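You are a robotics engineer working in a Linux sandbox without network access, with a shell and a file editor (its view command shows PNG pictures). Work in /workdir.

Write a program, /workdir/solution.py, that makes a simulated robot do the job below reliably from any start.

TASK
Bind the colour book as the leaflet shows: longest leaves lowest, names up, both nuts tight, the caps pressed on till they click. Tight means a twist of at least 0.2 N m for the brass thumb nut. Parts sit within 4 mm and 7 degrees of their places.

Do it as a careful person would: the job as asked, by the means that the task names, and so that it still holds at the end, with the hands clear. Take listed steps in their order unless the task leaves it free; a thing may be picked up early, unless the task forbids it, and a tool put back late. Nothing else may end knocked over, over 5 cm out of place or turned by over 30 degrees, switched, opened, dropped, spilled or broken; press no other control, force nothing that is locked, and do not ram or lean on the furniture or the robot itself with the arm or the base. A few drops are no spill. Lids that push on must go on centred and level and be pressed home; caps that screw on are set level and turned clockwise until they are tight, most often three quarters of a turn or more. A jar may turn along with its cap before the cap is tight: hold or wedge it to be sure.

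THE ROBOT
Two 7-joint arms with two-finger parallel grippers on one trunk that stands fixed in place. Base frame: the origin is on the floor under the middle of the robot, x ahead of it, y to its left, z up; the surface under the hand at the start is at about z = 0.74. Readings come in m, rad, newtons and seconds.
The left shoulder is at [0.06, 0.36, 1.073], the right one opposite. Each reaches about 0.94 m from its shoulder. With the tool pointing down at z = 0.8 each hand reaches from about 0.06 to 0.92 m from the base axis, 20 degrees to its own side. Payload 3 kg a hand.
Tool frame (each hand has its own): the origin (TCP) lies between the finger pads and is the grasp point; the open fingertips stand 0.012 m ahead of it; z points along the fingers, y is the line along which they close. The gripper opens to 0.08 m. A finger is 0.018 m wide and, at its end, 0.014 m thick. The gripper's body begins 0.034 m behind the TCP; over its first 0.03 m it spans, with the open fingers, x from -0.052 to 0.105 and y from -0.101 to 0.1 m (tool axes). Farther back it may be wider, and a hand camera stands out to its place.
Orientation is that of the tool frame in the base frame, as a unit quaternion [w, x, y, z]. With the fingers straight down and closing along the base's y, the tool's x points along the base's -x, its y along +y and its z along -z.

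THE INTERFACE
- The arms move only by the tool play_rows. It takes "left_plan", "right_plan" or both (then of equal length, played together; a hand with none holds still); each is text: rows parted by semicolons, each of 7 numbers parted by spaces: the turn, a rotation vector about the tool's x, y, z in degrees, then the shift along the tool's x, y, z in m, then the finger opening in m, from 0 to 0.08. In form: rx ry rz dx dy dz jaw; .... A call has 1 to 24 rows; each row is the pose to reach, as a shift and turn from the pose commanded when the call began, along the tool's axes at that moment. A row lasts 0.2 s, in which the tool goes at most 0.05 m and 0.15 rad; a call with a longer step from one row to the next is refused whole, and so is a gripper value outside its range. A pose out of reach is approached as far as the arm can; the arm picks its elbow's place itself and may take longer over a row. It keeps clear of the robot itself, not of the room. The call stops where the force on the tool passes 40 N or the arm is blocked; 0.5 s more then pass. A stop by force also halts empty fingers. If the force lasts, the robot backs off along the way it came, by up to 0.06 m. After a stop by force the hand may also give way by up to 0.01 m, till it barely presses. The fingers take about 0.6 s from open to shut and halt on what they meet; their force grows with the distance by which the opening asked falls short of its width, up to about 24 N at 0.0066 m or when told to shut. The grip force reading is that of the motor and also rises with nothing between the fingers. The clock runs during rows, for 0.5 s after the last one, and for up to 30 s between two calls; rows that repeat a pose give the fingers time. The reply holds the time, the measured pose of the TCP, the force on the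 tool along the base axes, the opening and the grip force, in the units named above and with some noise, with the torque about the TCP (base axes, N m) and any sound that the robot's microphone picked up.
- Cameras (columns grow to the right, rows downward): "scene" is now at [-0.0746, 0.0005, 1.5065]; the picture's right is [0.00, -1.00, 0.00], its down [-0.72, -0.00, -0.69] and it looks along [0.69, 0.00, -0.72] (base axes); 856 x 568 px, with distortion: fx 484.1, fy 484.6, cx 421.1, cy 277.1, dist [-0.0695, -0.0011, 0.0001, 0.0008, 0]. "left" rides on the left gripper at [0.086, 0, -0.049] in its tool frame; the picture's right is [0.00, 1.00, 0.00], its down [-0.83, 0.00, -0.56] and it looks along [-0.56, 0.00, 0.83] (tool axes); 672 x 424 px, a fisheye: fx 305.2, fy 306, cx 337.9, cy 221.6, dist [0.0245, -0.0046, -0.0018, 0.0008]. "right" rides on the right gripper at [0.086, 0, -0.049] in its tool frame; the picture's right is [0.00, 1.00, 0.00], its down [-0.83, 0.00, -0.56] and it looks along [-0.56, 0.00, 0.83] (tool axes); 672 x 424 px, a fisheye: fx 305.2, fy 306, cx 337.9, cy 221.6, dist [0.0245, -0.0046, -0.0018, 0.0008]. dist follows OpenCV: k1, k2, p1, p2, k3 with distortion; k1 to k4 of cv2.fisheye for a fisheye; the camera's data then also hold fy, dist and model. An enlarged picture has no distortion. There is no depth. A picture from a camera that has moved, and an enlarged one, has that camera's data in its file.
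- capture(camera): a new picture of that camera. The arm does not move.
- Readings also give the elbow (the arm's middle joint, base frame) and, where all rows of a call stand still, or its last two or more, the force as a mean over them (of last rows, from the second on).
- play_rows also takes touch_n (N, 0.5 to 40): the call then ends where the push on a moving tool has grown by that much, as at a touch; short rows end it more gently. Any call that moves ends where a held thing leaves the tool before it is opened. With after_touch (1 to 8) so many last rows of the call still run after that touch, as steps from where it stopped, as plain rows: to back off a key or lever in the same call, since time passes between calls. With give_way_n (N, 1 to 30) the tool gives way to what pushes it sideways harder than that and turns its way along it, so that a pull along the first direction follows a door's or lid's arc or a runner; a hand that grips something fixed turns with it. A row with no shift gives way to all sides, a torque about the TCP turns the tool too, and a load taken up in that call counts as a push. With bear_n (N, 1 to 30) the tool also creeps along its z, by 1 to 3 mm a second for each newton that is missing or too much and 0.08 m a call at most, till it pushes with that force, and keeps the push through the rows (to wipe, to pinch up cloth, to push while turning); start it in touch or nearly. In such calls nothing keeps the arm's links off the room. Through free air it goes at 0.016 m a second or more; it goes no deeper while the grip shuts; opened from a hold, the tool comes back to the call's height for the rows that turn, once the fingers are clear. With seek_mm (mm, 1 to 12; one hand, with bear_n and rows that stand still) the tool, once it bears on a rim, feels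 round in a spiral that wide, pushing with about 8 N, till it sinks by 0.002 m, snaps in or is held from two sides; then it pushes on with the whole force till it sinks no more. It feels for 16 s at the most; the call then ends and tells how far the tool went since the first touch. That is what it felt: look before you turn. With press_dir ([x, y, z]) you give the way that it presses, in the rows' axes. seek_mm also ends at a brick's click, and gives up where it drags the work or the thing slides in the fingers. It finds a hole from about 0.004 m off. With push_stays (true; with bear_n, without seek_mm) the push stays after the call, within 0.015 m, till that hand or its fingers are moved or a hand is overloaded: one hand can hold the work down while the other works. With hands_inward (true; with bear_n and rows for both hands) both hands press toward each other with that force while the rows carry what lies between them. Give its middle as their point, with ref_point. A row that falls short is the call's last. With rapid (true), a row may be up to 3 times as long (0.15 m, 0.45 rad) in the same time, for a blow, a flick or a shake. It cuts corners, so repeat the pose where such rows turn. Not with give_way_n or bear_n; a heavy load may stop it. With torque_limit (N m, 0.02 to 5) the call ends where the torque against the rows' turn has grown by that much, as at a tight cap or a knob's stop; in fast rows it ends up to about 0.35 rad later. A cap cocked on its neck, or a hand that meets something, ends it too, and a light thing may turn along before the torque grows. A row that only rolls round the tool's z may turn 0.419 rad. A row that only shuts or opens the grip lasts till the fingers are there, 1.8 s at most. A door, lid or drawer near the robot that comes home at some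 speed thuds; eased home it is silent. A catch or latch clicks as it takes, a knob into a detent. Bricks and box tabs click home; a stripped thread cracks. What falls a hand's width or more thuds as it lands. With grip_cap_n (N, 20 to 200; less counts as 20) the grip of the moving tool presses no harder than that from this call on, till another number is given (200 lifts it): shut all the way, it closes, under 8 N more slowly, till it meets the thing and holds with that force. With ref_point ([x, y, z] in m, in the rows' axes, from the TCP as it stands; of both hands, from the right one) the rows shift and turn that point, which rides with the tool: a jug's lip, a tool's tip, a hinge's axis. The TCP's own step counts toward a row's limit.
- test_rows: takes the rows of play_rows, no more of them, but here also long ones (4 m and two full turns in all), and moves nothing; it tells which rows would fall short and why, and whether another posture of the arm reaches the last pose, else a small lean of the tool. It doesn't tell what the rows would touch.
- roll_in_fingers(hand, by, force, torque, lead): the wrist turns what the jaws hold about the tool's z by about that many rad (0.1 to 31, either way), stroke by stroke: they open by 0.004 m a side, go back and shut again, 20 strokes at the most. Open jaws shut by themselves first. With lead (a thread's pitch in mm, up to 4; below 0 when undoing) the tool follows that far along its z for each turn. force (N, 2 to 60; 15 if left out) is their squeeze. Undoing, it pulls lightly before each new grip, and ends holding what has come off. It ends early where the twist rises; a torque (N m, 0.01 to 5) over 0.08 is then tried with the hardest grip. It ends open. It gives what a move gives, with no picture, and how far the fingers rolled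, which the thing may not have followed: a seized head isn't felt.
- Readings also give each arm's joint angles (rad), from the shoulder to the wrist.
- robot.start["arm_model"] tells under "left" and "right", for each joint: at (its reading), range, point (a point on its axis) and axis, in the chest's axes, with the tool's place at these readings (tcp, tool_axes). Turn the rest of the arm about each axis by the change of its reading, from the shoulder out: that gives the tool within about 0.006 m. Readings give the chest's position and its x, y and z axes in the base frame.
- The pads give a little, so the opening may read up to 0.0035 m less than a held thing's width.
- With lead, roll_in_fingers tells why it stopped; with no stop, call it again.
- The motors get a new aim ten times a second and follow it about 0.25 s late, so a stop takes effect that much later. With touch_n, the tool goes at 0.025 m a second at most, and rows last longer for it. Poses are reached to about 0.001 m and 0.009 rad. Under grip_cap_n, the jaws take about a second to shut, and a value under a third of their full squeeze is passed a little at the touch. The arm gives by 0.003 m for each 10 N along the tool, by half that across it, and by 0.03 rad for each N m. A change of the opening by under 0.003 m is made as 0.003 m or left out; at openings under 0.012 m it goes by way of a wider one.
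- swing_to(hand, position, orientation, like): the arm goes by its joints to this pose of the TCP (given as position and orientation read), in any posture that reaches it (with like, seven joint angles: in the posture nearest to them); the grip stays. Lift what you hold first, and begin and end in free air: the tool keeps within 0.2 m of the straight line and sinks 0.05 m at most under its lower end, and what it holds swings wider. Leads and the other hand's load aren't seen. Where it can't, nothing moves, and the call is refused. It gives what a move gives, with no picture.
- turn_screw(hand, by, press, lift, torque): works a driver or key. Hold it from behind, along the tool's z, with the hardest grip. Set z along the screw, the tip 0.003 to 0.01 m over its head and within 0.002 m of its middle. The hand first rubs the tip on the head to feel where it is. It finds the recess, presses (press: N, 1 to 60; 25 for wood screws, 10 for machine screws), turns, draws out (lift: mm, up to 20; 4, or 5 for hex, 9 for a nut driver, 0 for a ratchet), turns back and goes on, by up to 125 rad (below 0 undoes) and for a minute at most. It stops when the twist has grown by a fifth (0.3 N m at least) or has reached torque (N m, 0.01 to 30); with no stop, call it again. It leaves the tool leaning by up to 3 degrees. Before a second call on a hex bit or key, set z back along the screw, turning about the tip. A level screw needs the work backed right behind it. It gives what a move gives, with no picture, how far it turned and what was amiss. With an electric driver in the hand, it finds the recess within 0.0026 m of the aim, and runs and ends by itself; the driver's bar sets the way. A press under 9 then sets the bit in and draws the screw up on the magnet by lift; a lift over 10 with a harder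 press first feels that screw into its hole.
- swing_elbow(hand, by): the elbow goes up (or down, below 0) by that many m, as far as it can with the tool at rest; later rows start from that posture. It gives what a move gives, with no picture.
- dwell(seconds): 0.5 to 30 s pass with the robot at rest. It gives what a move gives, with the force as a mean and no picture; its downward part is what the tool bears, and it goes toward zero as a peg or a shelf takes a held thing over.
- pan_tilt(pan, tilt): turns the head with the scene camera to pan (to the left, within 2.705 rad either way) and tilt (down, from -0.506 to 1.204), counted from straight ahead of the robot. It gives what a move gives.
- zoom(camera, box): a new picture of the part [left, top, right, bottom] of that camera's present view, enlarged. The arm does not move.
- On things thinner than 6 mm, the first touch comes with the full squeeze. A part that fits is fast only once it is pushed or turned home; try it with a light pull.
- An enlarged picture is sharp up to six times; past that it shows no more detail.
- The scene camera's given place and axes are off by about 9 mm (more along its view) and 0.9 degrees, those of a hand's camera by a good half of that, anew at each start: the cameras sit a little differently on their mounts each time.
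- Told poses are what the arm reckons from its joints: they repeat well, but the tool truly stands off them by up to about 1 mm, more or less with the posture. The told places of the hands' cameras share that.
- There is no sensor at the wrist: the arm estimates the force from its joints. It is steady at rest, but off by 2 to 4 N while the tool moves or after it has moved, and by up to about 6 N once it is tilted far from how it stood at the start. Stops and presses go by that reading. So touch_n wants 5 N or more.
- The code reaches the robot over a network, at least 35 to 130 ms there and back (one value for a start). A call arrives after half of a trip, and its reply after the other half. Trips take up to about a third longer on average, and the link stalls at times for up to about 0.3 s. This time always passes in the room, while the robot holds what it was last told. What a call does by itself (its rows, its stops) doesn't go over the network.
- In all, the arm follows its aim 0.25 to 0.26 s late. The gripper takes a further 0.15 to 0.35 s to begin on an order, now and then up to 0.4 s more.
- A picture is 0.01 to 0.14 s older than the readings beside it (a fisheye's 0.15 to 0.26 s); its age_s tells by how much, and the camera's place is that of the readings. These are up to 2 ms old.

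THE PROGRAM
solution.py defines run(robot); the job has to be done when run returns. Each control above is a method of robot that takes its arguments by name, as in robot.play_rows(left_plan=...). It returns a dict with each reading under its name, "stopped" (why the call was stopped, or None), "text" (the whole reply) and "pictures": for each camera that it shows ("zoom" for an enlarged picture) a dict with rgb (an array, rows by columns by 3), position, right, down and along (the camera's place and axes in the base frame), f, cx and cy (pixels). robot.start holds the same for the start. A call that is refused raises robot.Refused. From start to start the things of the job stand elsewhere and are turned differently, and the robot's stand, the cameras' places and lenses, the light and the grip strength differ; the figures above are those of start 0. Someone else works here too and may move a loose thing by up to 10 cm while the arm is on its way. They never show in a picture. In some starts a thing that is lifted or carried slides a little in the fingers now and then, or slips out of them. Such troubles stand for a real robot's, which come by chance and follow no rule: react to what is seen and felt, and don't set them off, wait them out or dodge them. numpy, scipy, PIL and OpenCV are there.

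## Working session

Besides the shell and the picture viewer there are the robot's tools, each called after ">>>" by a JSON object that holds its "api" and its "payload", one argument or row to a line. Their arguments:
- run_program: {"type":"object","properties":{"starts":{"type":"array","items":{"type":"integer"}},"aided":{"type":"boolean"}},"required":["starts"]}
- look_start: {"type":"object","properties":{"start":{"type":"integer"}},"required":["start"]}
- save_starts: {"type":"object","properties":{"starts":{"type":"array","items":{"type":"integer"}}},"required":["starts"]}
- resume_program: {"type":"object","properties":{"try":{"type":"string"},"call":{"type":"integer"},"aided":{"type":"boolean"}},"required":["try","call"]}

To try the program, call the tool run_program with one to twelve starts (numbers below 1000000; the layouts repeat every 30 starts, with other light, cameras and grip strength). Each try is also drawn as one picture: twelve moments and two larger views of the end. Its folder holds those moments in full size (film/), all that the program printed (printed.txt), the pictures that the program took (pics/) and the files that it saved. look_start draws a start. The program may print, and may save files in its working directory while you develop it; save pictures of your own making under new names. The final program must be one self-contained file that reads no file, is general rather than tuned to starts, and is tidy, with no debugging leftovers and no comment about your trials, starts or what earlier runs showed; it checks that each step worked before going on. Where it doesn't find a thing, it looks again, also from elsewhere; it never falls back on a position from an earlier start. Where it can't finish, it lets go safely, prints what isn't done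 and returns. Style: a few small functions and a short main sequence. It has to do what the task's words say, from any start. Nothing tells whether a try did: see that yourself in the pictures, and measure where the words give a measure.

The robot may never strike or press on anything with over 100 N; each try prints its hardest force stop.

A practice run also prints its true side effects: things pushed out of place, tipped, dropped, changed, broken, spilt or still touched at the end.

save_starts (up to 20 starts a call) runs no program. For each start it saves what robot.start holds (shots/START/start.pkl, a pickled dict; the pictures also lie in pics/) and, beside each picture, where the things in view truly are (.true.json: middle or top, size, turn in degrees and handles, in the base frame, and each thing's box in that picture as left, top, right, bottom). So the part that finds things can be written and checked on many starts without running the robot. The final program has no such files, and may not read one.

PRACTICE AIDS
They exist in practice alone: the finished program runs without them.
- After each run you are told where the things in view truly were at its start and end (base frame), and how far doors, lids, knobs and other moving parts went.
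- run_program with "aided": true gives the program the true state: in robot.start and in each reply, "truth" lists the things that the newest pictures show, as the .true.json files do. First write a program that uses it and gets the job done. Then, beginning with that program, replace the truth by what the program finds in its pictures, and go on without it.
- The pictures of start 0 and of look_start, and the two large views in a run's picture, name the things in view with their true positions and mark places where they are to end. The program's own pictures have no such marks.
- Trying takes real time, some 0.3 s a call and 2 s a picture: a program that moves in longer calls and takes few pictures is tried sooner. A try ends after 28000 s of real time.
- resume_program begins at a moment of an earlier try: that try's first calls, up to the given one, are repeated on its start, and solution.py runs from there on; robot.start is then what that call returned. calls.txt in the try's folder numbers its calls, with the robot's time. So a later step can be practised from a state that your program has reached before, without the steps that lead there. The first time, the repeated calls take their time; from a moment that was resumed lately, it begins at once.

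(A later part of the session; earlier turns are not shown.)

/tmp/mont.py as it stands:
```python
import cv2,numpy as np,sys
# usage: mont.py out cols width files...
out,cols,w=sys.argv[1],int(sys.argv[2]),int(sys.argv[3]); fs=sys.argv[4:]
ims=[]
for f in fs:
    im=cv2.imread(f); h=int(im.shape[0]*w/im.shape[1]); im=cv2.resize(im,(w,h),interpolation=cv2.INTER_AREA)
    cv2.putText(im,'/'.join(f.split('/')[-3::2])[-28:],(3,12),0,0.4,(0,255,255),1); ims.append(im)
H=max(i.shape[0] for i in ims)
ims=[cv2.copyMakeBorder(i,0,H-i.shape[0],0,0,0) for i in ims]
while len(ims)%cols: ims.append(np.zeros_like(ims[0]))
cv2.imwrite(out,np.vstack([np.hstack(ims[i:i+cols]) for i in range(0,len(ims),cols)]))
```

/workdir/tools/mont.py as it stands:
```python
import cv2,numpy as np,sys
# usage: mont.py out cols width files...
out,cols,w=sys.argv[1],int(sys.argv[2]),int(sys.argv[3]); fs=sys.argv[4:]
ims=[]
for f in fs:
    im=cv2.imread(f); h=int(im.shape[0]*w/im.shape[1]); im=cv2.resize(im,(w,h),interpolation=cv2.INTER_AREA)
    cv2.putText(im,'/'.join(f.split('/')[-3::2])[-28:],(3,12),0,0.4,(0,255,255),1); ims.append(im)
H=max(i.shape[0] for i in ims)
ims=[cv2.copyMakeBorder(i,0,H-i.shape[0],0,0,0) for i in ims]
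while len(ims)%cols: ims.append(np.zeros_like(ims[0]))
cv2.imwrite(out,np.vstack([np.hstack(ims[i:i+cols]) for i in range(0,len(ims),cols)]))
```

```bash
cd /workdir; for r in 056_start1 056_start3; do echo == $r; grep -a -E "^(PLATE|TROUBLE|DROP|FAILED|FLIP|sought|home|carry|sight)" runs/$r/log.txt | sed -E 's/np.float[0-9]+//g; s/array//g; s/ +/ /g' | cut -c1-220; done
```

```text
== 056_start1
PLATE a leaf of 156 mm [0. 0.036 0.005] None
carry 0.278 0.0424
DROP 3 8 [0.7335 0.1287 0.788 ]
TROUBLE dropped on purpose
DROPPIC 1
PLATE a leaf of 156 mm [0. 0.036 0.005] [0.708 0.0817 0.7605]
sight [0.708 0.0817 0.7605] ((1.0), ([0.7854, 0.1364, 0.7624]), ([0.5, 1.8, 1.6]))
sight [0.7214 0.1358 0.7645] ((1.0), ([0.7842, 0.1344, 0.7688]), ([-0.2, -1.3, -0.4]))
sought a leaf of 156 mm [0.7842 0.1344 0.7688] [-0.2 -1.3 -0.4] True 0.31542245
home left 0.0004 [ 0.0046 0. -0.008 ] 0 0
TROUBLE the left hand does not get to [0.859 0.246 0.782]
PLATE a leaf of 156 mm [0. 0.036 0.005] [0.8569 0.2463 0.7605]
sight [0.8569 0.2463 0.7605]
sight [0.7511 0.2079 0.7609] ((1.0), ([0.7847, 0.1326, 0.7637]), ([-1.2, 1. , -1.1])) ((1.0), ([0.7848, 0.1336, 0.7665]), ([-0.8, -0.1, -0.4]))
sight [0.7208 0.134 0.7648] ((1.0), ([0.7844, 0.1344, 0.7688]), ([-0.8, -1.2, -0.5])) ((1.0), ([0.7844, 0.1344, 0.7686]), ([-0.7, -1.2, -0.3]))
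sought a leaf of 156 mm [0.7844 0.1344 0.7688] [-0.8 -1.2 -0.5] True 0.32715786
home left 0.0008 [-0.0297 0. -0.008 ] 0 0
sight [0.781 0.2466 0.7617] ((1.0), ([0.8457, 0.2451, 0.7606]), ([-1.1, 0.4, -0.3])) ((0.97), ([0.7331, 0.1737, 0.7646]), ([ 2.4, -6.4, -3.2])) ((0.77), ([0.8455, 0.0972, 0.7545]), ([ 9.5, -16.7, -62.7]))
sight [0.7817 0.2464 0.761 ] ((1.0), ([0.8454, 0.2449, 0.7616]), ([-1.2, 0.1, -0.1]))
sought a leaf of 156 mm [0.8454 0.2449 0.7616] [-1.2 0.1 -0.1] True 0.3148056
carry 0.277 0.0433
PLATE a leaf of 156 mm [ 0. -0.036 0.005] None
carry -0.203 0.0235
DROP 0 5 [ 0.7059 -0.1237 0.7896]
TROUBLE dropped on purpose
DROPPIC 2
PLATE a leaf of 156 mm [ 0. -0.036 0.005] [ 0.7055 -0.0716 0.7605]
sight [ 0.7055 -0.0716 0.7605] ((0.92), ([ 0.754 , -0.1256, 0.766 ]), ([ 0.5, -1. , -12. ])) ((0.89), ([0.7858, 0.0103, 0.7553]), ([-0.3, -1.8, 15.3])) ((0.89), ([0.7858, 0.0103, 0.7553]), ([-0.3, -1.7, 15.1]))
sight [ 0.6901 -0.1262 0.7649] ((0.99), ([ 0.7543, -0.1253, 0.7688]), ([ 0.4, -0.2, -0.4])) ((0.88), ([0.7881, 0.0154, 0.7557]), ([-0.4, -0.8, 4.8])) ((0.96), ([0.7837, 0.0067, 0.7671]), ([ 0.2, -0.1, -0.1]))
sought a leaf of 156 mm [ 0.7543 -0.1253 0.7688] [ 0.4 -0.2 -0.4] True 0.23827566
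home right 0.0008 [-0.064 0. -0.008] 0 25
sight [ 0.7831 -0.2337 0.7622] ((1.0), ([ 0.7329, -0.1582, 0.7634]), ([-1.7, -5.6, 3.9])) ((0.96), ([ 0.847 , -0.2335, 0.7646]), ([-0.8, -0.2, -0.4]))
sight [ 0.6692 -0.1563 0.7572]
sight [ 0.7533 -0.2699 0.7625] ((0.99), ([ 0.8466, -0.2328, 0.7627]), ([-0.8, 0.6, 0.2]))
sight [ 0.7826 -0.2319 0.7633] ((0.96), ([ 0.847 , -0.2338, 0.7653]), ([-0.8, -0.5, 0.6]))
sought a leaf of 156 mm [ 0.847 -0.2338 0.7653] [-0.8 -0.5 0.6] True 0.22327818
carry -0.204 0.0243
PLATE a leaf of 141 mm [0. 0.036 0.01 ] None
carry -0.129 0.0503
DROP 0 4 [0.7075 0.0065 0.8188]
TROUBLE dropped on purpose
DROPPIC 3
PLATE a leaf of 141 mm [0. 0.036 0.01 ] [0.7075 0.0059 0.7605]
sight [0.7075 0.0059 0.7605] ((1.0), ([0.753 , 0.0054, 0.7715]), ([-0.2, -0.6, 0.3])) ((0.94), ([ 0.7806, -0.0649, 0.774 ]), ([ 0.1, -0.3, 5.1])) ((0.94), ([ 0.7806, -0.065 , 0.7738]), ([-0. , -0.1, 4.8]))
sight [0.6965 0.0056 0.771 ] ((0.97), ([0.7317, 0.177 , 0.756 ]), ([-0.3, -0.4, 1.4])) ((1.0), ([0.7529, 0.0052, 0.7707]), ([-0.2, -0.1, 0.1])) ((0.86), ([ 0.7764, -0.0605, 0.7835]), ([ 0.1, -0.3, 11.2])) ((0.86), ([ 0.7
sought a leaf of 141 mm [0.7529 0.0052 0.7707] [-0.2 -0.1 0.1] True 0.2239956
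home left 0.0002 [-0.0875 0. -0.008 ] 0 0
sight [ 0.677 -0.1594 0.7625] ((1.0), ([ 0.7366, -0.158 , 0.77 ]), ([ 0.5, -3.2, 0.8]))
sight [ 0.6801 -0.1585 0.7669] ((1.0), ([ 0.7367, -0.1578, 0.7702]), ([ 0.6, -3.1, -0.2]))
sought a leaf of 141 mm [ 0.7367 -0.1578 0.7702] [ 0.6 -3.1 -0.2] True 0.1887628
home right 0.0 [-0.0565 0. -0.008 ] 0 0
sight [ 0.677 -0.1594 0.7625] ((1.0), ([ 0.7338, -0.1585, 0.7688]), ([ 0.4, -0.4, 0.2])) ((1.0), ([ 0.7339, -0.1584, 0.7681]), ([ 0.5, 0. , -0.5]))
sight [ 0.6773 -0.1589 0.7685] ((1.0), ([ 0.7338, -0.1581, 0.7688]), ([0.5, 0. , 0.1])) ((1.0), ([ 0.7338, -0.158 , 0.7686]), ([ 0.5, 0.1, -0.2]))
sought a leaf of 141 mm [ 0.7338 -0.1581 0.7688] [0.5 0. 0.1] True 0.1896194
home right 0.0 [-0.0565 0. -0.008 ] 0 0
sight [ 0.677 -0.1594 0.7625] ((1.0), ([ 0.7338, -0.1588, 0.7686]), ([ 0.5, -0.3, -0.1])) ((1.0), ([ 0.7339, -0.1588, 0.768 ]), ([ 0.5, 0.1, -0.5])) ((0.92), ([ 0.7811, -0.0696, 0.7768]), ([-1.1, -1.5, -5.3]))
sight [ 0.6773 -0.1593 0.7683] ((1.0), ([ 0.7341, -0.1581, 0.769 ]), ([ 0.4, -0.1, 1.1])) ((1.0), ([ 0.7341, -0.1581, 0.7689]), ([ 0.4, -0.1, 0.8]))
sought a leaf of 141 mm [ 0.7341 -0.1581 0.769 ] [ 0.4 -0.1 1.1] True 0.19392473
home right 0.0002 [-0.0255 0. -0.008 ] 0 0
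TROUBLE a leaf of 141 mm does not get back on its rest
PLATE a leaf of 141 mm [0. 0.036 0.01 ] [ 0.7178 -0.1594 0.7605]
sight [ 0.7178 -0.1594 0.7605] ((1.0), ([ 0.7336, -0.1584, 0.769 ]), ([ 0.7, -0.4, -0.1])) ((1.0), ([ 0.7337, -0.1584, 0.7693]), ([ 0.7, -0.5, -0.1])) ((0.9), ([ 0.7833, -0.0667, 0.7721]), ([ 0.2, 1.3, -3.8]))
sight [ 0.6771 -0.159 0.7686] ((1.0), ([ 0.734 , -0.1585, 0.7689]), ([ 0.6, -0.1, 0.6])) ((1.0), ([ 0.734 , -0.1585, 0.7692]), ([ 0.6, -0.3, 0.9]))
sought a leaf of 141 mm [ 0.734 -0.1585 0.7689] [ 0.6 -0.1 0.6] True 0.1915789
home left 0.0003 [-0.103 0. -0.008] 0 0
sight [ 0.677 -0.1594 0.7625] ((1.0), ([ 0.734 , -0.1596, 0.77 ]), ([-0.4, -0.8, -1. ])) ((1.0), ([ 0.7341, -0.1597, 0.7696]), ([-0.5, -0.6, -0.2]))
sight [ 0.6775 -0.1592 0.7692] ((1.0), ([ 0.7345, -0.1597, 0.7691]), ([-0.4, -0.1, 0. ])) ((1.0), ([ 0.7345, -0.1597, 0.7691]), ([-0.4, -0.1, -0.1]))
sought a leaf of 141 mm [ 0.7345 -0.1597 0.7691] [-0.4 -0.1 0. ] True 0.19043578
home right 0.0004 [ 0.0055 0. -0.008 ] 0 0
sight [ 0.677 -0.1594 0.7625] ((1.0), ([ 0.733 , -0.159 , 0.7697]), ([ 0.6, -0.7, 0.5])) ((0.89), ([ 0.783 , -0.0662, 0.7707]), ([ 0.7, 2.8, -3.4])) ((1.0), ([ 0.7331, -0.159 , 0.7696]), ([ 0.6, -0.6, 0.3])) ((0.9), ([ 0
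sight [ 0.6766 -0.1595 0.769 ] ((1.0), ([ 0.7328, -0.1588, 0.7689]), ([ 0.6, -0.1, 0.4])) ((1.0), ([ 0.7328, -0.1587, 0.7689]), ([ 0.6, -0.1, -0.2]))
sought a leaf of 141 mm [ 0.7328 -0.1588 0.7689] [ 0.6 -0.1 0.4] True 0.1918896
home left 0.0012 [-0.1185 0. -0.008 ] 0 25
sight [ 0.677 -0.1594 0.7625] ((1.0), ([ 0.7336, -0.16 , 0.7695]), ([-0.7, -0.8, 0.3])) ((0.89), ([ 0.7826, -0.0669, 0.7714]), ([ 0.4, 2.1, -3.8])) ((1.0), ([ 0.7336, -0.1599, 0.7692]), ([-0.7, -0.7, -1.1])) ((0.88), ([ 
sight [ 0.6771 -0.1593 0.7687] ((1.0), ([ 0.734 , -0.1599, 0.7691]), ([-0.6, -0.1, 0.1])) ((1.0), ([ 0.734 , -0.1599, 0.7692]), ([-0.6, -0.2, 0.3]))
sought a leaf of 141 mm [ 0.734 -0.1599 0.7691] [-0.6 -0.1 0.1] True 0.19004695
home right 0.0032 [-0.0255 0. -0.008 ] 0 0
TROUBLE a leaf of 141 mm does not get back on its rest
PLATE a leaf of 141 mm [0. 0.036 0.01 ] [ 0.7176 -0.1599 0.7605]
sight [ 0.7176 -0.1599 0.7605] ((1.0), ([ 0.7344, -0.1584, 0.7692]), ([ 0.3, -0.4, 0.8])) ((1.0), ([ 0.7344, -0.1584, 0.7695]), ([ 0.3, -0.5, 0.6])) ((0.92), ([ 0.7835, -0.0649, 0.7686]), ([ 1.1, 3.2, -3.5]))
sight [ 0.6779 -0.1587 0.7688] ((1.0), ([ 0.7346, -0.1586, 0.7687]), ([ 0.5, -0.1, -0.5])) ((1.0), ([ 0.7346, -0.1586, 0.7685]), ([ 0.5, -0. , -0.7]))
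sought a leaf of 141 mm [ 0.7346 -0.1586 0.7687] [ 0.5 -0.1 -0.5] True 0.19207458
home left 0.0033 [-0.103 0. -0.008] 0 0
sight [ 0.677 -0.1594 0.7625] ((1.0), ([ 0.7344, -0.1589, 0.7693]), ([-0. , -0.5, -0.7])) ((1.0), ([ 0.7345, -0.1589, 0.7684]), ([-0. , 0. , -0.7]))
sight [ 0.6779 -0.1588 0.7688] ((1.0), ([ 0.7348, -0.1585, 0.769 ]), ([ 0.1, -0.2, -0.4])) ((0.94), ([ 0.7348, -0.1586, 0.769 ]), ([0.1, 0.2, 1.9])) ((0.82), ([ 0.7877, -0.0597, 0.7581]), ([0.4, 1.5, 4.9]))
sought a leaf of 141 mm [ 0.7348 -0.1585 0.769 ] [ 0.1 -0.2 -0.4] True 0.19384244
home right 0.0034 [ 0.0055 0. -0.008 ] 0 0
sight [ 0.677 -0.1594 0.7625] ((1.0), ([ 0.7342, -0.1591, 0.7689]), ([ 0.5, -0.3, -0.2])) ((1.0), ([ 0.7342, -0.1591, 0.7692]), ([ 0.5, -0.5, -0.6]))
sight [ 0.6777 -0.1596 0.7686] ((1.0), ([ 0.7342, -0.1589, 0.7683]), ([ 0.6, 0.2, -0.1])) ((0.87), ([ 0.7815, -0.0679, 0.7728]), ([-0.3, 0.3, -2.9])) ((1.0), ([ 0.7342, -0.1589, 0.7682]), ([ 0.6, 0.3, -0.1])) ((0.85), ([
sought a leaf of 141 mm [ 0.7342 -0.1589 0.7683] [ 0.6 0.2 -0.1] True 0.19366923
home right 0.003 [-0.0565 0. -0.008 ] 0 0
sight [ 0.677 -0.1594 0.7625] ((1.0), ([ 0.7333, -0.1586, 0.7687]), ([ 0.1, -0.1, 0.4])) ((1.0), ([ 0.7334, -0.1586, 0.7685]), ([ 0.1, -0. , -0.3]))
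sight [ 0.6768 -0.1586 0.7686] ((1.0), ([ 0.7334, -0.1587, 0.769 ]), ([ 0.1, -0.2, -0.1])) ((1.0), ([ 0.7334, -0.1586, 0.7693]), ([ 0.1, -0.4, -0.3]))
sought a leaf of 141 mm [ 0.7334 -0.1587 0.769 ] [ 0.1 -0.2 -0.1] True 0.19220193
home left 0.0039 [-0.041 0. -0.008] 0 25
TROUBLE a leaf of 141 mm does not get back on its rest
PLATE a leaf of 141 mm [0. 0.036 0.01 ] [ 0.6946 -0.159 0.7605]
sight [ 0.6946 -0.159 0.7605] ((1.0), ([ 0.7323, -0.1575, 0.7693]), ([ 0.6, -0.5, 0.2])) ((1.0), ([ 0.7323, -0.1575, 0.7693]), ([ 0.6, -0.5, -0.4]))
sight [ 0.6758 -0.1581 0.7688] ((1.0), ([ 0.7324, -0.1575, 0.7686]), ([ 0.6, -0.1, -0.5])) ((0.92), ([ 0.7815, -0.0675, 0.7717]), ([-0.1, 0.6, -2.7])) ((1.0), ([ 0.7324, -0.1575, 0.7686]), ([ 0.6, -0.1, -0. ])) ((0.94), 
sought a leaf of 141 mm [ 0.7324 -0.1575 0.7686] [ 0.6 -0.1 -0.5] True 0.19707055
home left 0.0038 [-0.1185 0. -0.008 ] 0 12
sight [ 0.677 -0.1594 0.7625] ((1.0), ([ 0.7347, -0.1594, 0.7677]), ([-0.6, 0.2, -0.1])) ((1.0), ([ 0.7347, -0.1594, 0.7679]), ([-0.6, 0. , -0.5]))
sight [ 0.6782 -0.1588 0.7679] ((1.0), ([ 0.7351, -0.1597, 0.7683]), ([-0.6, 0.1, -0.3])) ((1.0), ([ 0.7351, -0.1597, 0.7682]), ([-0.6, 0.1, 0. ]))
sought a leaf of 141 mm [ 0.7351 -0.1597 0.7683] [-0.6 0.1 -0.3] True 0.18821843
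home right 0.0063 [-0.01 0. -0.008] 0 0
sight [ 0.677 -0.1594 0.7625] ((1.0), ([ 0.7335, -0.1584, 0.7683]), ([ 0.4, -0.5, 1.6])) ((0.88), ([ 0.7882, -0.0604, 0.7549]), ([-1.3, -2.4, 10.2])) ((1.0), ([ 0.7334, -0.1583, 0.769 ]), ([ 0.5, -0.8, -0.2])) ((0.93), (
sight [ 0.677 -0.1588 0.7678] ((1.0), ([ 0.7332, -0.1583, 0.7689]), ([ 0.5, -0.1, 0.4])) ((1.0), ([ 0.7332, -0.1583, 0.7689]), ([ 0.5, -0.1, 0.3]))
sought a leaf of 141 mm [ 0.7332 -0.1583 0.7689] [ 0.5 -0.1 0.4] True 0.19326343
home right 0.0064 [ 0.0055 0. -0.008 ] 0 0
sight [ 0.677 -0.1594 0.7625] ((1.0), ([ 0.7339, -0.1562, 0.7689]), ([ 2.1, -0.7, -0.7])) ((1.0), ([ 0.734 , -0.1563, 0.7683]), ([ 2.1, -0.4, 0.6]))
sight [ 0.6774 -0.1583 0.7682] ((1.0), ([ 0.7342, -0.1565, 0.7688]), ([ 2.1, -0. , 0. ])) ((0.82), ([ 0.7873, -0.0608, 0.7589]), ([-0.2, 0.5, 4.2])) ((1.0), ([ 0.7342, -0.1565, 0.769 ]), ([ 2.1, -0.1, 0.1])) ((0.84), ([ 
sought a leaf of 141 mm [ 0.7342 -0.1565 0.7688] [ 2.1 -0. 0. ] True 0.19617781
home left 0.0063 [-0.103 0. -0.008] 0 0
TROUBLE a leaf of 141 mm does not get back on its rest
PLATE a leaf of 141 mm [0. 0.036 0.01 ] [ 0.6408 -0.1593 0.7605]
sight [ 0.6408 -0.1593 0.7605] ((1.0), ([ 0.7348, -0.159 , 0.7676]), ([-0.5, 0.8, -0.2])) ((0.75), ([ 0.5042, -0.0737, 0.7747]), ([ 72. , -21.7, 32.3])) ((0.89), ([ 0.7806, -0.068 , 0.7742]), ([-0.3, 0.1, -4.3])) ((1.0),
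sight [ 0.6783 -0.1585 0.7684] ((1.0), ([ 0.7349, -0.1589, 0.7688]), ([-0.4, -0.3, -0.7])) ((1.0), ([ 0.7349, -0.1588, 0.7689]), ([-0.4, -0.3, -0.8]))
sought a leaf of 141 mm [ 0.7349 -0.1589 0.7688] [-0.4 -0.3 -0.7] True 0.19384767
home left 0.0065 [-0.072 0. -0.008] 0 12
sight [ 0.677 -0.1594 0.7625] ((1.0), ([ 0.7337, -0.1589, 0.7683]), ([-0.2, 0.1, -0.5])) ((1.0), ([ 0.7336, -0.159 , 0.769 ]), ([-0.2, -0.3, 0.9]))
sight [ 0.6772 -0.1587 0.7684] ((1.0), ([ 0.7336, -0.1592, 0.7691]), ([-0.2, -0.2, -0.3])) ((0.83), ([ 0.7883, -0.0599, 0.7567]), ([-0.8, -0.7, 6.4])) ((1.0), ([ 0.7337, -0.1592, 0.7689]), ([-0.2, -0.1, -0. ]))
sought a leaf of 141 mm [ 0.7336 -0.1592 0.7691] [-0.2 -0.2 -0.3] True 0.1979911
home left 0.0069 [-0.041 0. -0.008] 0 25
sight [ 0.677 -0.1594 0.7625] ((1.0), ([ 0.7338, -0.1592, 0.7695]), ([ 0.6, -0.5, -0.7])) ((1.0), ([ 0.7339, -0.1592, 0.7686]), ([ 0.6, -0.1, -0.7]))
sight [ 0.6773 -0.1598 0.7689] ((1.0), ([ 0.7342, -0.1592, 0.7691]), ([ 0.7, -0.2, -0. ])) ((1.0), ([ 0.7342, -0.1592, 0.7692]), ([ 0.7, -0.2, 0.4]))
sought a leaf of 141 mm [ 0.7342 -0.1592 0.7691] [ 0.7 -0.2 -0. ] True 0.19327077
home left 0.0072 [-0.1185 0. -0.008 ] 0 25
sight [ 0.677 -0.1594 0.7625] ((1.0), ([ 0.7349, -0.1587, 0.7685]), ([0.2, 0. , 0.5])) ((1.0), ([ 0.7348, -0.1587, 0.7694]), ([ 0.2, -0.4, -0.2])) ((0.89), ([ 0.7829, -0.0671, 0.7725]), ([ 0.3, 1.6, -3.8]))
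sight [ 0.6784 -0.1589 0.7686] ((1.0), ([ 0.7345, -0.1587, 0.7687]), ([ 0.2, -0.2, -0.3])) ((1.0), ([ 0.7346, -0.1587, 0.7686]), ([ 0.2, -0.1, -0. ])) ((0.93), ([ 0.7814, -0.0684, 0.7729]), ([-0.4, 0. , -3. ]))
sought a leaf of 141 mm [ 0.7345 -0.1587 0.7687] [ 0.2 -0.2 -0.3] True 0.19190778
home right 0.0092 [-0.0255 0. -0.008 ] 0 0
TROUBLE a leaf of 141 mm does not get back on its rest
FAILED six attempts have failed
== 056_start3
FLIP a leaf of 156 mm [0.8447 0.1973 0.7614]
DROPPIC 1
sight [0.7807 0.1979 0.7614] ((1.0), ([0.8534, 0.1973, 0.7616]), ([-0.2, -0.2, -0.1])) ((1.0), ([0.8533, 0.1973, 0.7623]), ([-0.2, -0.6, 1.2]))
sight [0.7894 0.1975 0.7613] ((0.99), ([0.8532, 0.1973, 0.7612]), ([-0.1, 0.2, 0.2])) ((0.82), ([0.8463, 0.039 , 0.7462]), ([ 7.4, -10.4, -76.1])) ((0.99), ([0.8531, 0.1972, 0.7618]), ([-0.1, -0.1, 0.9]))
sought a leaf of 156 mm [0.8532 0.1973 0.7612] [-0.1 0.2 0.2] False 0.011020389
FLIPPED False False [ 0.1947 0.1914 0.396 8.5837 0.0385 -0.2285]
home left 0.0 [-0.064 0. -0.008] 0 0
sight [0.7892 0.1974 0.7614] ((0.87), ([0.8461, 0.0366, 0.7394]), ([ 6.9, -12.1, -53.7])) ((1.0), ([0.8451, 0.1973, 0.7605]), ([-0.7, 0.3, -0.1])) ((1.0), ([0.845 , 0.1973, 0.7614]), ([-0.7, -0.1, -0.4]))
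sight [0.7811 0.198 0.7608] ((1.0), ([0.845 , 0.1975, 0.7615]), ([-0.7, -0.2, 0.1])) ((1.0), ([0.845 , 0.1975, 0.7616]), ([-0.7, -0.3, 0.1]))
sought a leaf of 156 mm [0.845 0.1975 0.7615] [-0.7 -0.2 0.1] False 0.009840017
FLIP a leaf of 156 mm [0.8447 0.1973 0.7614]
DROPPIC 2
sight [0.781 0.1983 0.7612] ((0.94), ([0.7321, 0.1241, 0.7612]), ([ 2. , -5.9, -3.1])) ((1.0), ([0.8515, 0.1968, 0.7606]), ([-1. , 0.1, -0.5])) ((1.0), ([0.8515, 0.1968, 0.7603]), ([-1. , 0.3, 0.1]))
sight [0.7875 0.198 0.7607] ((1.0), ([0.8515, 0.1961, 0.7606]), ([-1. , 0.3, -0.3])) ((1.0), ([0.8514, 0.1961, 0.7608]), ([-1. , 0.1, -0.3]))
sought a leaf of 156 mm [0.8515 0.1961 0.7606] [-1. 0.3 -0.3] True 0.27628425
FLIPPED True False [-0.282 0.238 -0.4671 6.8161 -1.1035 -0.8146]
home left 0.0002 [-0.0983 0. -0.008 ] 0 0
sight [0.7875 0.1972 0.7609] ((1.0), ([0.8454, 0.1963, 0.7606]), ([-0.6, 0.2, -0.2])) ((1.0), ([0.734 , 0.1244, 0.7651]), ([ 2.3, -6.6, -1.6])) ((1.0), ([0.8455, 0.1963, 0.7598]), ([-0.6, 0.6, -0.2]))
sight [0.6704 0.1219 0.7578]
sight [0.751 0.1593 0.7604] ((1.0), ([0.8458, 0.1966, 0.76 ]), ([-0.4, 0.6, -0.4])) ((1.0), ([0.8459, 0.1967, 0.7595]), ([-0.4, 0.9, 0.2]))
sight [0.7818 0.1971 0.7607] ((0.98), ([0.8451, 0.1964, 0.7606]), ([-0.6, 0.1, 0.3])) ((0.98), ([0.8451, 0.1964, 0.7608]), ([-0.6, -0. , 0.5]))
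sought a leaf of 156 mm [0.8451 0.1964 0.7606] [-0.6 0.1 0.3] True 0.2659662
FLIP a leaf of 111 mm [0.7016 0.0494 0.7623]
DROPPIC 3
sight [0.6601 0.0495 0.7623] ((1.0), ([0.7094, 0.0496, 0.7634]), ([ 0.3, -1.3, 1. ])) ((0.84), ([0.487 , 0.0831, 0.7438]), ([101.1, 12.4, -2.1])) ((1.0), ([0.7092, 0.0497, 0.7651]), ([ 0.3, -2.5, 0.2]))
sight [0.6679 0.0494 0.7625] ((1.0), ([0.7092, 0.0497, 0.7632]), ([ 0.3, -1.5, 0.3])) ((1.0), ([0.7092, 0.0497, 0.7635]), ([ 0.3, -1.8, 0.1]))
sought a leaf of 111 mm [0.7092 0.0497 0.7632] [ 0.3 -1.5 0.3] False 0.008911517
FLIPPED False False [ 0.306 -1.5431 0.3675 7.561 0.2674 0.9301]
home left 0.0 [-0.0415 0. -0.008 ] 0 0
sight [0.6677 0.0495 0.7621] ((1.0), ([0.7003, 0.0492, 0.7642]), ([-0.5, -2. , -0.4])) ((1.0), ([0.7003, 0.0492, 0.7646]), ([-0.5, -2.2, -0.5]))
sight [0.6588 0.0495 0.7627] ((1.0), ([0.7004, 0.049 , 0.7635]), ([-0.5, -1.5, 0.1])) ((1.0), ([0.7005, 0.049 , 0.7632]), ([-0.5, -1.3, 0.2]))
sought a leaf of 111 mm [0.7004 0.049 0.7635] [-0.5 -1.5 0.1] False 0.00967817
FLIP a leaf of 111 mm [0.7016 0.0494 0.7623]
DROPPIC 4
sight [0.6589 0.0494 0.7624] ((1.0), ([0.7089, 0.0488, 0.7644]), ([-0.6, -2.4, 1.1])) ((0.8), ([0.5056, 0.08 , 0.7674]), ([-75.2, -18.3, -1.7])) ((0.79), ([0.5136, 0.0783, 0.7727]), ([103.3, 15.3, -10.1])) ((1.0), ([0.70
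sight [0.6675 0.0493 0.7627] ((1.0), ([0.7089, 0.0489, 0.763 ]), ([-0.6, -1.5, 0.2])) ((1.0), ([0.7088, 0.0489, 0.7633]), ([-0.6, -1.7, 0.2]))
sought a leaf of 111 mm [0.7089 0.0489 0.763 ] [-0.6 -1.5 0.2] True 0.11654409
FLIPPED True False [ 0.2329 -1.5129 -0.5113 7.2348 -0.5634 0.7347]
home left 0.0002 [-0.0659 0. -0.008 ] 0 0
sight [0.6674 0.0493 0.7619] ((1.0), ([0.7018, 0.0495, 0.7638]), ([-0.1, -1.7, 0.1])) ((0.84), ([0.7295, 0.1133, 0.7949]), ([ 0.6, 1.9, -18.7])) ((1.0), ([0.7018, 0.0494, 0.7641]), ([-0.1, -1.8, 1.2]))
sight [0.6603 0.0496 0.7626] ((1.0), ([0.7014, 0.049 , 0.7629]), ([-0.2, -1.6, 0. ])) ((1.0), ([0.7014, 0.049 , 0.7628]), ([-0.2, -1.6, 0.1]))
sought a leaf of 111 mm [0.7014 0.049 0.7629] [-0.2 -1.6 0. ] True 0.1180155
FLIP a leaf of 66 mm [0.6569 0.1974 0.7626]
DROPPIC 5
sight [0.6379 0.1974 0.7626] ((1.0), ([0.6747, 0.1972, 0.7563]), ([ 0.6, 15. , -0.4]))
sight [0.6564 0.197 0.7612] ((1.0), ([0.6745, 0.1976, 0.7584]), ([ 0.7, 6.9, -0.8]))
sought a leaf of 66 mm [0.6745 0.1976 0.7584] [ 0.7 6.9 -0.8] False 0.0035760968
FLIPPED False False [-0.7993 6.7953 0.4609 17.5599 0.0785 -4.1438]
home left 0.0 [-0.019 0. -0.008] 0 0
sight [0.6556 0.1974 0.7607] ((1.0), ([0.6575, 0.1969, 0.7641]), ([ 0.3, -2.7, 0.3])) ((0.8), ([0.4988, 0.2367, 0.7732]), ([169.6, 19.4, -8.6]))
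sight [0.6385 0.1968 0.7632] ((1.0), ([0.657 , 0.1971, 0.764 ]), ([ 0.3, -3.1, -0.4]))
sought a leaf of 66 mm [0.657 0.1971 0.764 ] [ 0.3 -3.1 -0.4] False 0.004605678
FLIP a leaf of 66 mm [0.6569 0.1974 0.7626]
DROPPIC 6
sight [0.638 0.197 0.763] ((1.0), ([0.6642, 0.1965, 0.7636]), ([-1. , -1.9, -0.5])) ((1.0), ([0.6643, 0.1964, 0.7648]), ([-1. , -3.1, -0.2]))
sight [0.6453 0.1968 0.763 ] ((1.0), ([0.664 , 0.1961, 0.7637]), ([-0.8, -2.9, 0.2])) ((1.0), ([0.664 , 0.196 , 0.7641]), ([-0.8, -3.2, 0.4]))
sought a leaf of 66 mm [0.664 0.1961 0.7637] [-0.8 -2.9 0.2] True 0.1484157
FLIPPED True False [ 0.1845 -2.8562 -1.0308 7.0135 -1.4177 1.1662]
home left 0.0002 [-0.0045 0. -0.008 ] 0 0
sight [0.645 0.1963 0.7628] ((1.0), ([0.6572, 0.1968, 0.7635]), ([-0.5, -1.8, 0.4])) ((0.77), ([0.4927, 0.2353, 0.7772]), ([169.9, 17.8, -8.2])) ((0.75), ([0.4987, 0.2173, 0.7736]), ([-123.3, 19.9, 4.2])) ((1.0), ([0.657
sight [0.6382 0.197 0.7629] ((1.0), ([0.657 , 0.1968, 0.764 ]), ([-0.5, -2.9, 0. ])) ((0.76), ([0.5382, 0.2015, 0.7931]), ([-115.4, 26.5, 71.5])) ((1.0), ([0.657 , 0.1968, 0.7642]), ([-0.6, -3. , 0.7]))
sought a leaf of 66 mm [0.657 0.1968 0.764 ] [-0.5 -2.9 0. ] True 0.14989637
FLIP a leaf of 141 mm [0.7315 0.1236 0.7611]
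DROPPIC 7
sight [0.675 0.1234 0.7611] ((1.0), ([0.7395, 0.1248, 0.7622]), ([ 0.3, -0.4, -1. ])) ((1.0), ([0.7393, 0.1249, 0.7635]), ([ 0.3, -1.2, -2.6]))
sight [0.6829 0.1246 0.7623] ((1.0), ([0.7395, 0.1244, 0.7612]), ([0.3, 0. , 1.2])) ((1.0), ([0.7394, 0.1244, 0.7618]), ([ 0.3, -0.4, 0.7]))
sought a leaf of 141 mm [0.7395 0.1244 0.7612] [0.3 0. 1.2] False 0.011919196
FLIPPED False False [1.1562 0.0213 0.0821 8.0015 0.772 0.1097]
home left 0.0 [-0.0565 0. -0.008 ] 0 0
sight [0.683 0.1241 0.7612] ((1.0), ([0.7315, 0.1235, 0.7616]), ([ 0.6, -0.4, -0.8])) ((1.0), ([0.7314, 0.1235, 0.7631]), ([ 0.6, -1.1, -1.1]))
sight [0.675 0.1229 0.7613] ((0.98), ([0.7315, 0.1236, 0.7616]), ([ 0.5, -0.2, -0.7])) ((0.98), ([0.7315, 0.1236, 0.7617]), ([ 0.5, -0.2, -0.7]))
sought a leaf of 141 mm [0.7315 0.1236 0.7616] [ 0.5 -0.2 -0.7] False 0.014216388
FLIP a leaf of 141 mm [0.7315 0.1236 0.7611]
DROPPIC 8
sight [0.675 0.1231 0.7614] ((0.98), ([0.74 , 0.1223, 0.7608]), ([-0.2, 0.4, -0.9])) ((0.98), ([0.7396, 0.1223, 0.764 ]), ([-0.2, -1.5, -0.7]))
sight [0.6831 0.1224 0.7626] ((1.0), ([0.74 , 0.1226, 0.7611]), ([-0.2, 0.2, 0.1])) ((1.0), ([0.7399, 0.1226, 0.7615]), ([-0.2, -0.1, 0.1]))
sought a leaf of 141 mm [0.74 0.1226 0.7611] [-0.2 0.2 0.1] True 0.2337673
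FLIPPED True False [ 0.0711 0.1429 -0.3545 8.4548 -1.0325 -0.0237]
home left 0.0002 [-0.0875 0. -0.008 ] 0 0
TROUBLE a part slipped out of the fingers
FLIP a leaf of 66 mm [ 0.6578 -0.2835 0.7625]
DROPPIC 9
sight [ 0.6388 -0.2834 0.7625] ((1.0), ([ 0.6693, -0.2812, 0.7576]), ([ 2.7, 15. , 0.7]))
sight [ 0.6509 -0.282 0.7625] ((1.0), ([ 0.6693, -0.2812, 0.7594]), ([2.6, 8.8, 0.7]))
sought a leaf of 66 mm [ 0.6693 -0.2812 0.7594] [2.6 8.8 0.7] False 0.005526007
FLIPPED False False [ 0.4637 8.7536 2.9136 11.4817 2.3949 -3.0925]
home right 0.0 [-0.019 0. -0.008] 0 0
sight [ 0.6505 -0.2821 0.7623] ((1.0), ([ 0.6582, -0.2834, 0.7657]), ([-0.3, -2.7, 0.2]))
sight [ 0.6392 -0.2832 0.7648] ((1.0), ([ 0.6578, -0.2835, 0.7648]), ([-0.4, -2.9, 0.1]))
sought a leaf of 66 mm [ 0.6578 -0.2835 0.7648] [-0.4 -2.9 0.1] False 0.005502259
FLIP a leaf of 66 mm [ 0.6578 -0.2835 0.7625]
DROPPIC 10
sight [ 0.6389 -0.2833 0.7638] ((1.0), ([ 0.6694, -0.2822, 0.7571]), ([ 0.5, 17.5, -0.7]))
sight [ 0.6512 -0.2824 0.7628] ((1.0), ([ 0.6689, -0.2823, 0.759 ]), ([ 0.4, 9.2, -1.1]))
sought a leaf of 66 mm [ 0.6689 -0.2823 0.759 ] [ 0.4 9.2 -1.1] True 0.14392123
FLIPPED True False [-1.152 9.0782 0.9023 11.1034 1.3241 -3.5052]
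home right 0.0003 [-0.0408 0. -0.008 ] 0 0
sight [ 0.6501 -0.2824 0.762 ] ((1.0), ([ 0.6584, -0.2834, 0.7653]), ([-1. , -2.3, 0.1]))
sight [ 0.6394 -0.283 0.7646] ((1.0), ([ 0.658 , -0.2838, 0.7641]), ([-1.1, -2. , -0.2]))
sought a leaf of 66 mm [ 0.658 -0.2838 0.7641] [-1.1 -2. -0.2] True 0.1567623
```

```bash
cd /workdir && python3 tools/mont.py /tmp/d.png 2 780 runs/056_start1/drop*.jpg; python3 tools/mont.py /tmp/e.png 3 600 runs/056_start3/drop*.jpg
```

```text
(no output)
```

View /tmp/d.png

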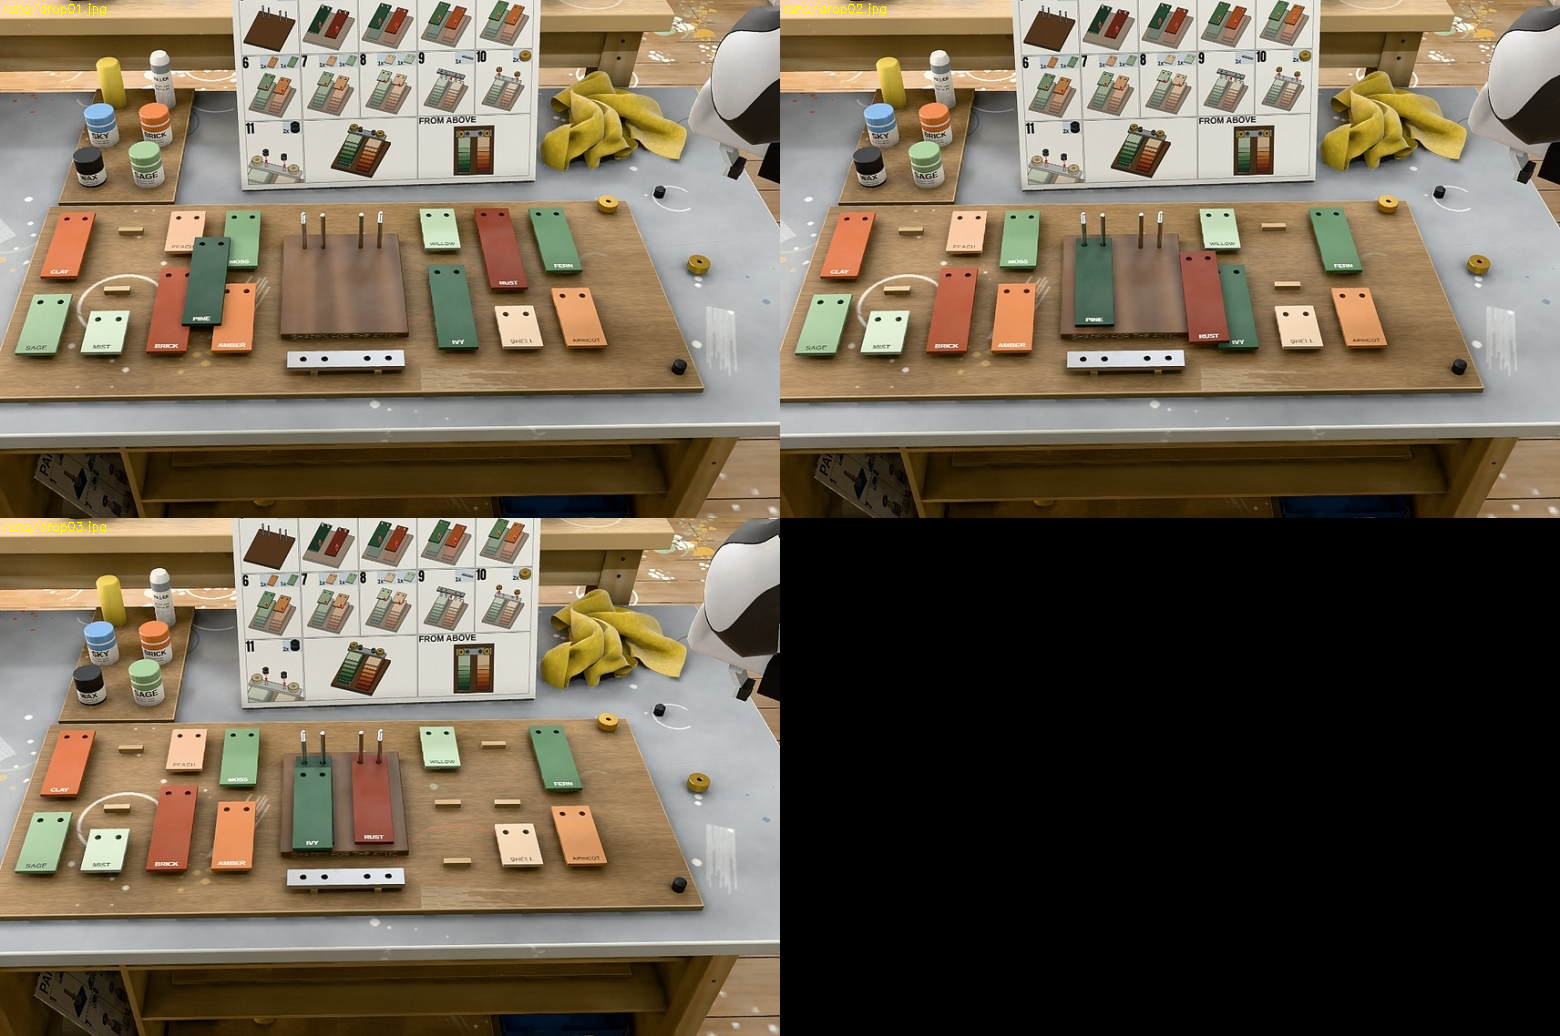

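```bash
cd /workdir; sed -E 's/ +/ /g' runs/056_start1/log.txt | grep -a -B9 -m1 "TROUBLE the left" | cut -c1-230; echo; sed -E 's/ +/ /g' runs/056_start3/log.txt | grep -a -B9 -A2 -m1 "TROUBLE a part" | cut -c1-230
```

```text
 l 6 err [-0.2 0. -0.2] 0.0 0.1 at [0.7975 0.1344 0.8408] 0 1 -0.3 f [ 0.3 -0.7 0.3] w 0.0589 0.1 j [ 0.1 1. 0.3 1.1 -0.3 1. -2.7] 152.0 
 l 4 err [-0.1 0. 0.1] 0.0 -0.1 at [0.7976 0.1344 0.7992] 0 1 -0.5 f [ 0.9 -0.8 1.4] w 0.0589 0.0 j [ 0.1 1.1 0.3 1.1 -0.4 1. -2.7] 153.4 
 l 4 err [-0.1 0.3 -0. ] 0.0 -0.1 at [0.7976 0.1347 0.7881] 0 1 -0.5 f [ 2.1 -0.8 2.7] w 0.0589 0.0 j [ 0.1 1.1 0.3 1.1 -0.4 1. -2.7] 154.8 
 l 4 err [-0.1 -0.2 1.1] 0.0 0.0 at [0.7976 0.1342 0.7752] 0 1 -0.3 f [ 1. -1.9 3.5] w 0.0589 0.1 j [ 0.1 1.1 0.3 1.1 -0.4 1. -2.7] 156.3 {'touch_n': 10} 
 l 2 err [-0.1 0.1 1. ] 0.1 0.0 at [0.7976 0.1345 0.7751] 0 1 -0.1 f [ 0.8 -1.1 3.6] w 0.045 29.1 j [ 0.1 1.1 0.3 1.1 -0.4 1. -2.7] 158.1 
 l 5 err [ 0. -0.3 0.2] -0.1 0.0 at [0.7976 0.1342 0.8552] 0 1 -0.1 f [-0.5 -1.4 -0.5] w 0.045 28.7 j [ 0.1 1. 0.4 1.1 -0.4 1. -2.7] 159.7 
 l 6 err [ 0.2 -0.2 0.1] -0.1 0.1 at [0.8588 0.2462 0.8551] 0 0 0.3 f [ 0.4 -0.9 -0.3] w 0.045 28.6 j [ 0. 1.3 0.3 0.5 -0.3 1.3 -2.9] 161.5 
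 SHORT ['left hand out of reach, approached as far as the arm can: row 2 (row 2: the arm is stretched; short by 0.012 m and 0.0 rad)']
 l 5 err [-1.7 -0.1 31.1] -0.1 0.0 at [0.8569 0.2463 0.8127] 0 0 0.3 f [-1. -1. -0.2] w 0.045 29.5 j [ 0.1 1.4 0.3 0.5 -0.3 1.3 -2.9] 162.7 out of reach 
TROUBLE the left hand does not get to [0.859 0.246 0.782]

sought a leaf of 141 mm [0.74 0.1226 0.7611] [-0.2 0.2 0.1] True 0.2337673
FLIPPED True False [ 0.0711 0.1429 -0.3545 8.4548 -1.0325 -0.0237]
home left 0.0002 [-0.0875 0. -0.008 ] 0 0
 l 6 err [-0.3 0.4 0.1] -0.2 0.1 at [0.6432 0.1233 0.8411] 0 0 0.2 f [-0.3 1. 0. ] w 0.059 0.0 j [ 0.1 0.6 0.3 1.9 -0.3 0.7 -2.6] 844.4 
 l 5 err [-0.3 -0.1 0.2] -0.2 0.1 at [0.6432 0.1228 0.7915] 0 0 0.2 f [-0.3 1.1 -0.3] w 0.059 0.0 j [ 0.1 0.7 0.3 1.9 -0.3 0.6 -2.5] 846.0 
 l 4 err [-0.1 0.6 -0.1] -0.2 0.1 at [0.6434 0.1235 0.7802] 0 0 0.2 f [ 0.2 1.9 -0.2] w 0.059 0.0 j [ 0.1 0.7 0.3 1.9 -0.3 0.6 -2.6] 847.4 
 l 4 err [-0.3 -0.5 -0.3] -0.2 0.1 at [0.6432 0.1224 0.766 ] 0 0 0.2 f [ 0.1 -1.2 -0.5] w 0.059 0.0 j [ 0.1 0.7 0.3 1.9 -0.3 0.6 -2.6] 848.9 {'touch_n': 10} 
 l 2 err [ 0.2 0. -0.2] -0.0 -0.3 at [0.6437 0.1229 0.7661] 0 0 -0.1 f [-0.5 0.7 -0.5] w 0.045 40.9 j [ 0.1 0.7 0.3 1.9 -0.3 0.6 -2.6] 850.8 
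 l 6 err [ -0.2 0.2 -11.3] 0.0 -0.1 at [0.6435 0.1231 0.8437] 0 -1 -0.2 f [-1.6 0.5 0. ] w 0.0 31.0 j [ 0.1 0.6 0.3 1.9 -0.3 0.7 -2.6] 852.2 stopped in row 4 (left hand): the held thing left the tool; the comman 
TROUBLE a part slipped out of the fingers
 l 5 err [ 0. -0.3 0.3] 0.0 0.0 at [0.6435 0.1228 0.9303] 0 -1 -0.2 f [ 1.6 2.6 -1. ] w 0.0 31.1 j [ 0. 0.4 0.4 1.9 -0.2 0.9 -2.6] 853.8 
 l 11 err [ 0. 0. -0.2] -0.1 -0.2 at [0.62 0.46 0.9798] 40 10 0.1 f [-0.5 0.8 -0.1] w 0.0 31.2 j [-0.3 0.1 0.1 2.2 -0.2 0.7 -2.5] 856.6 
```

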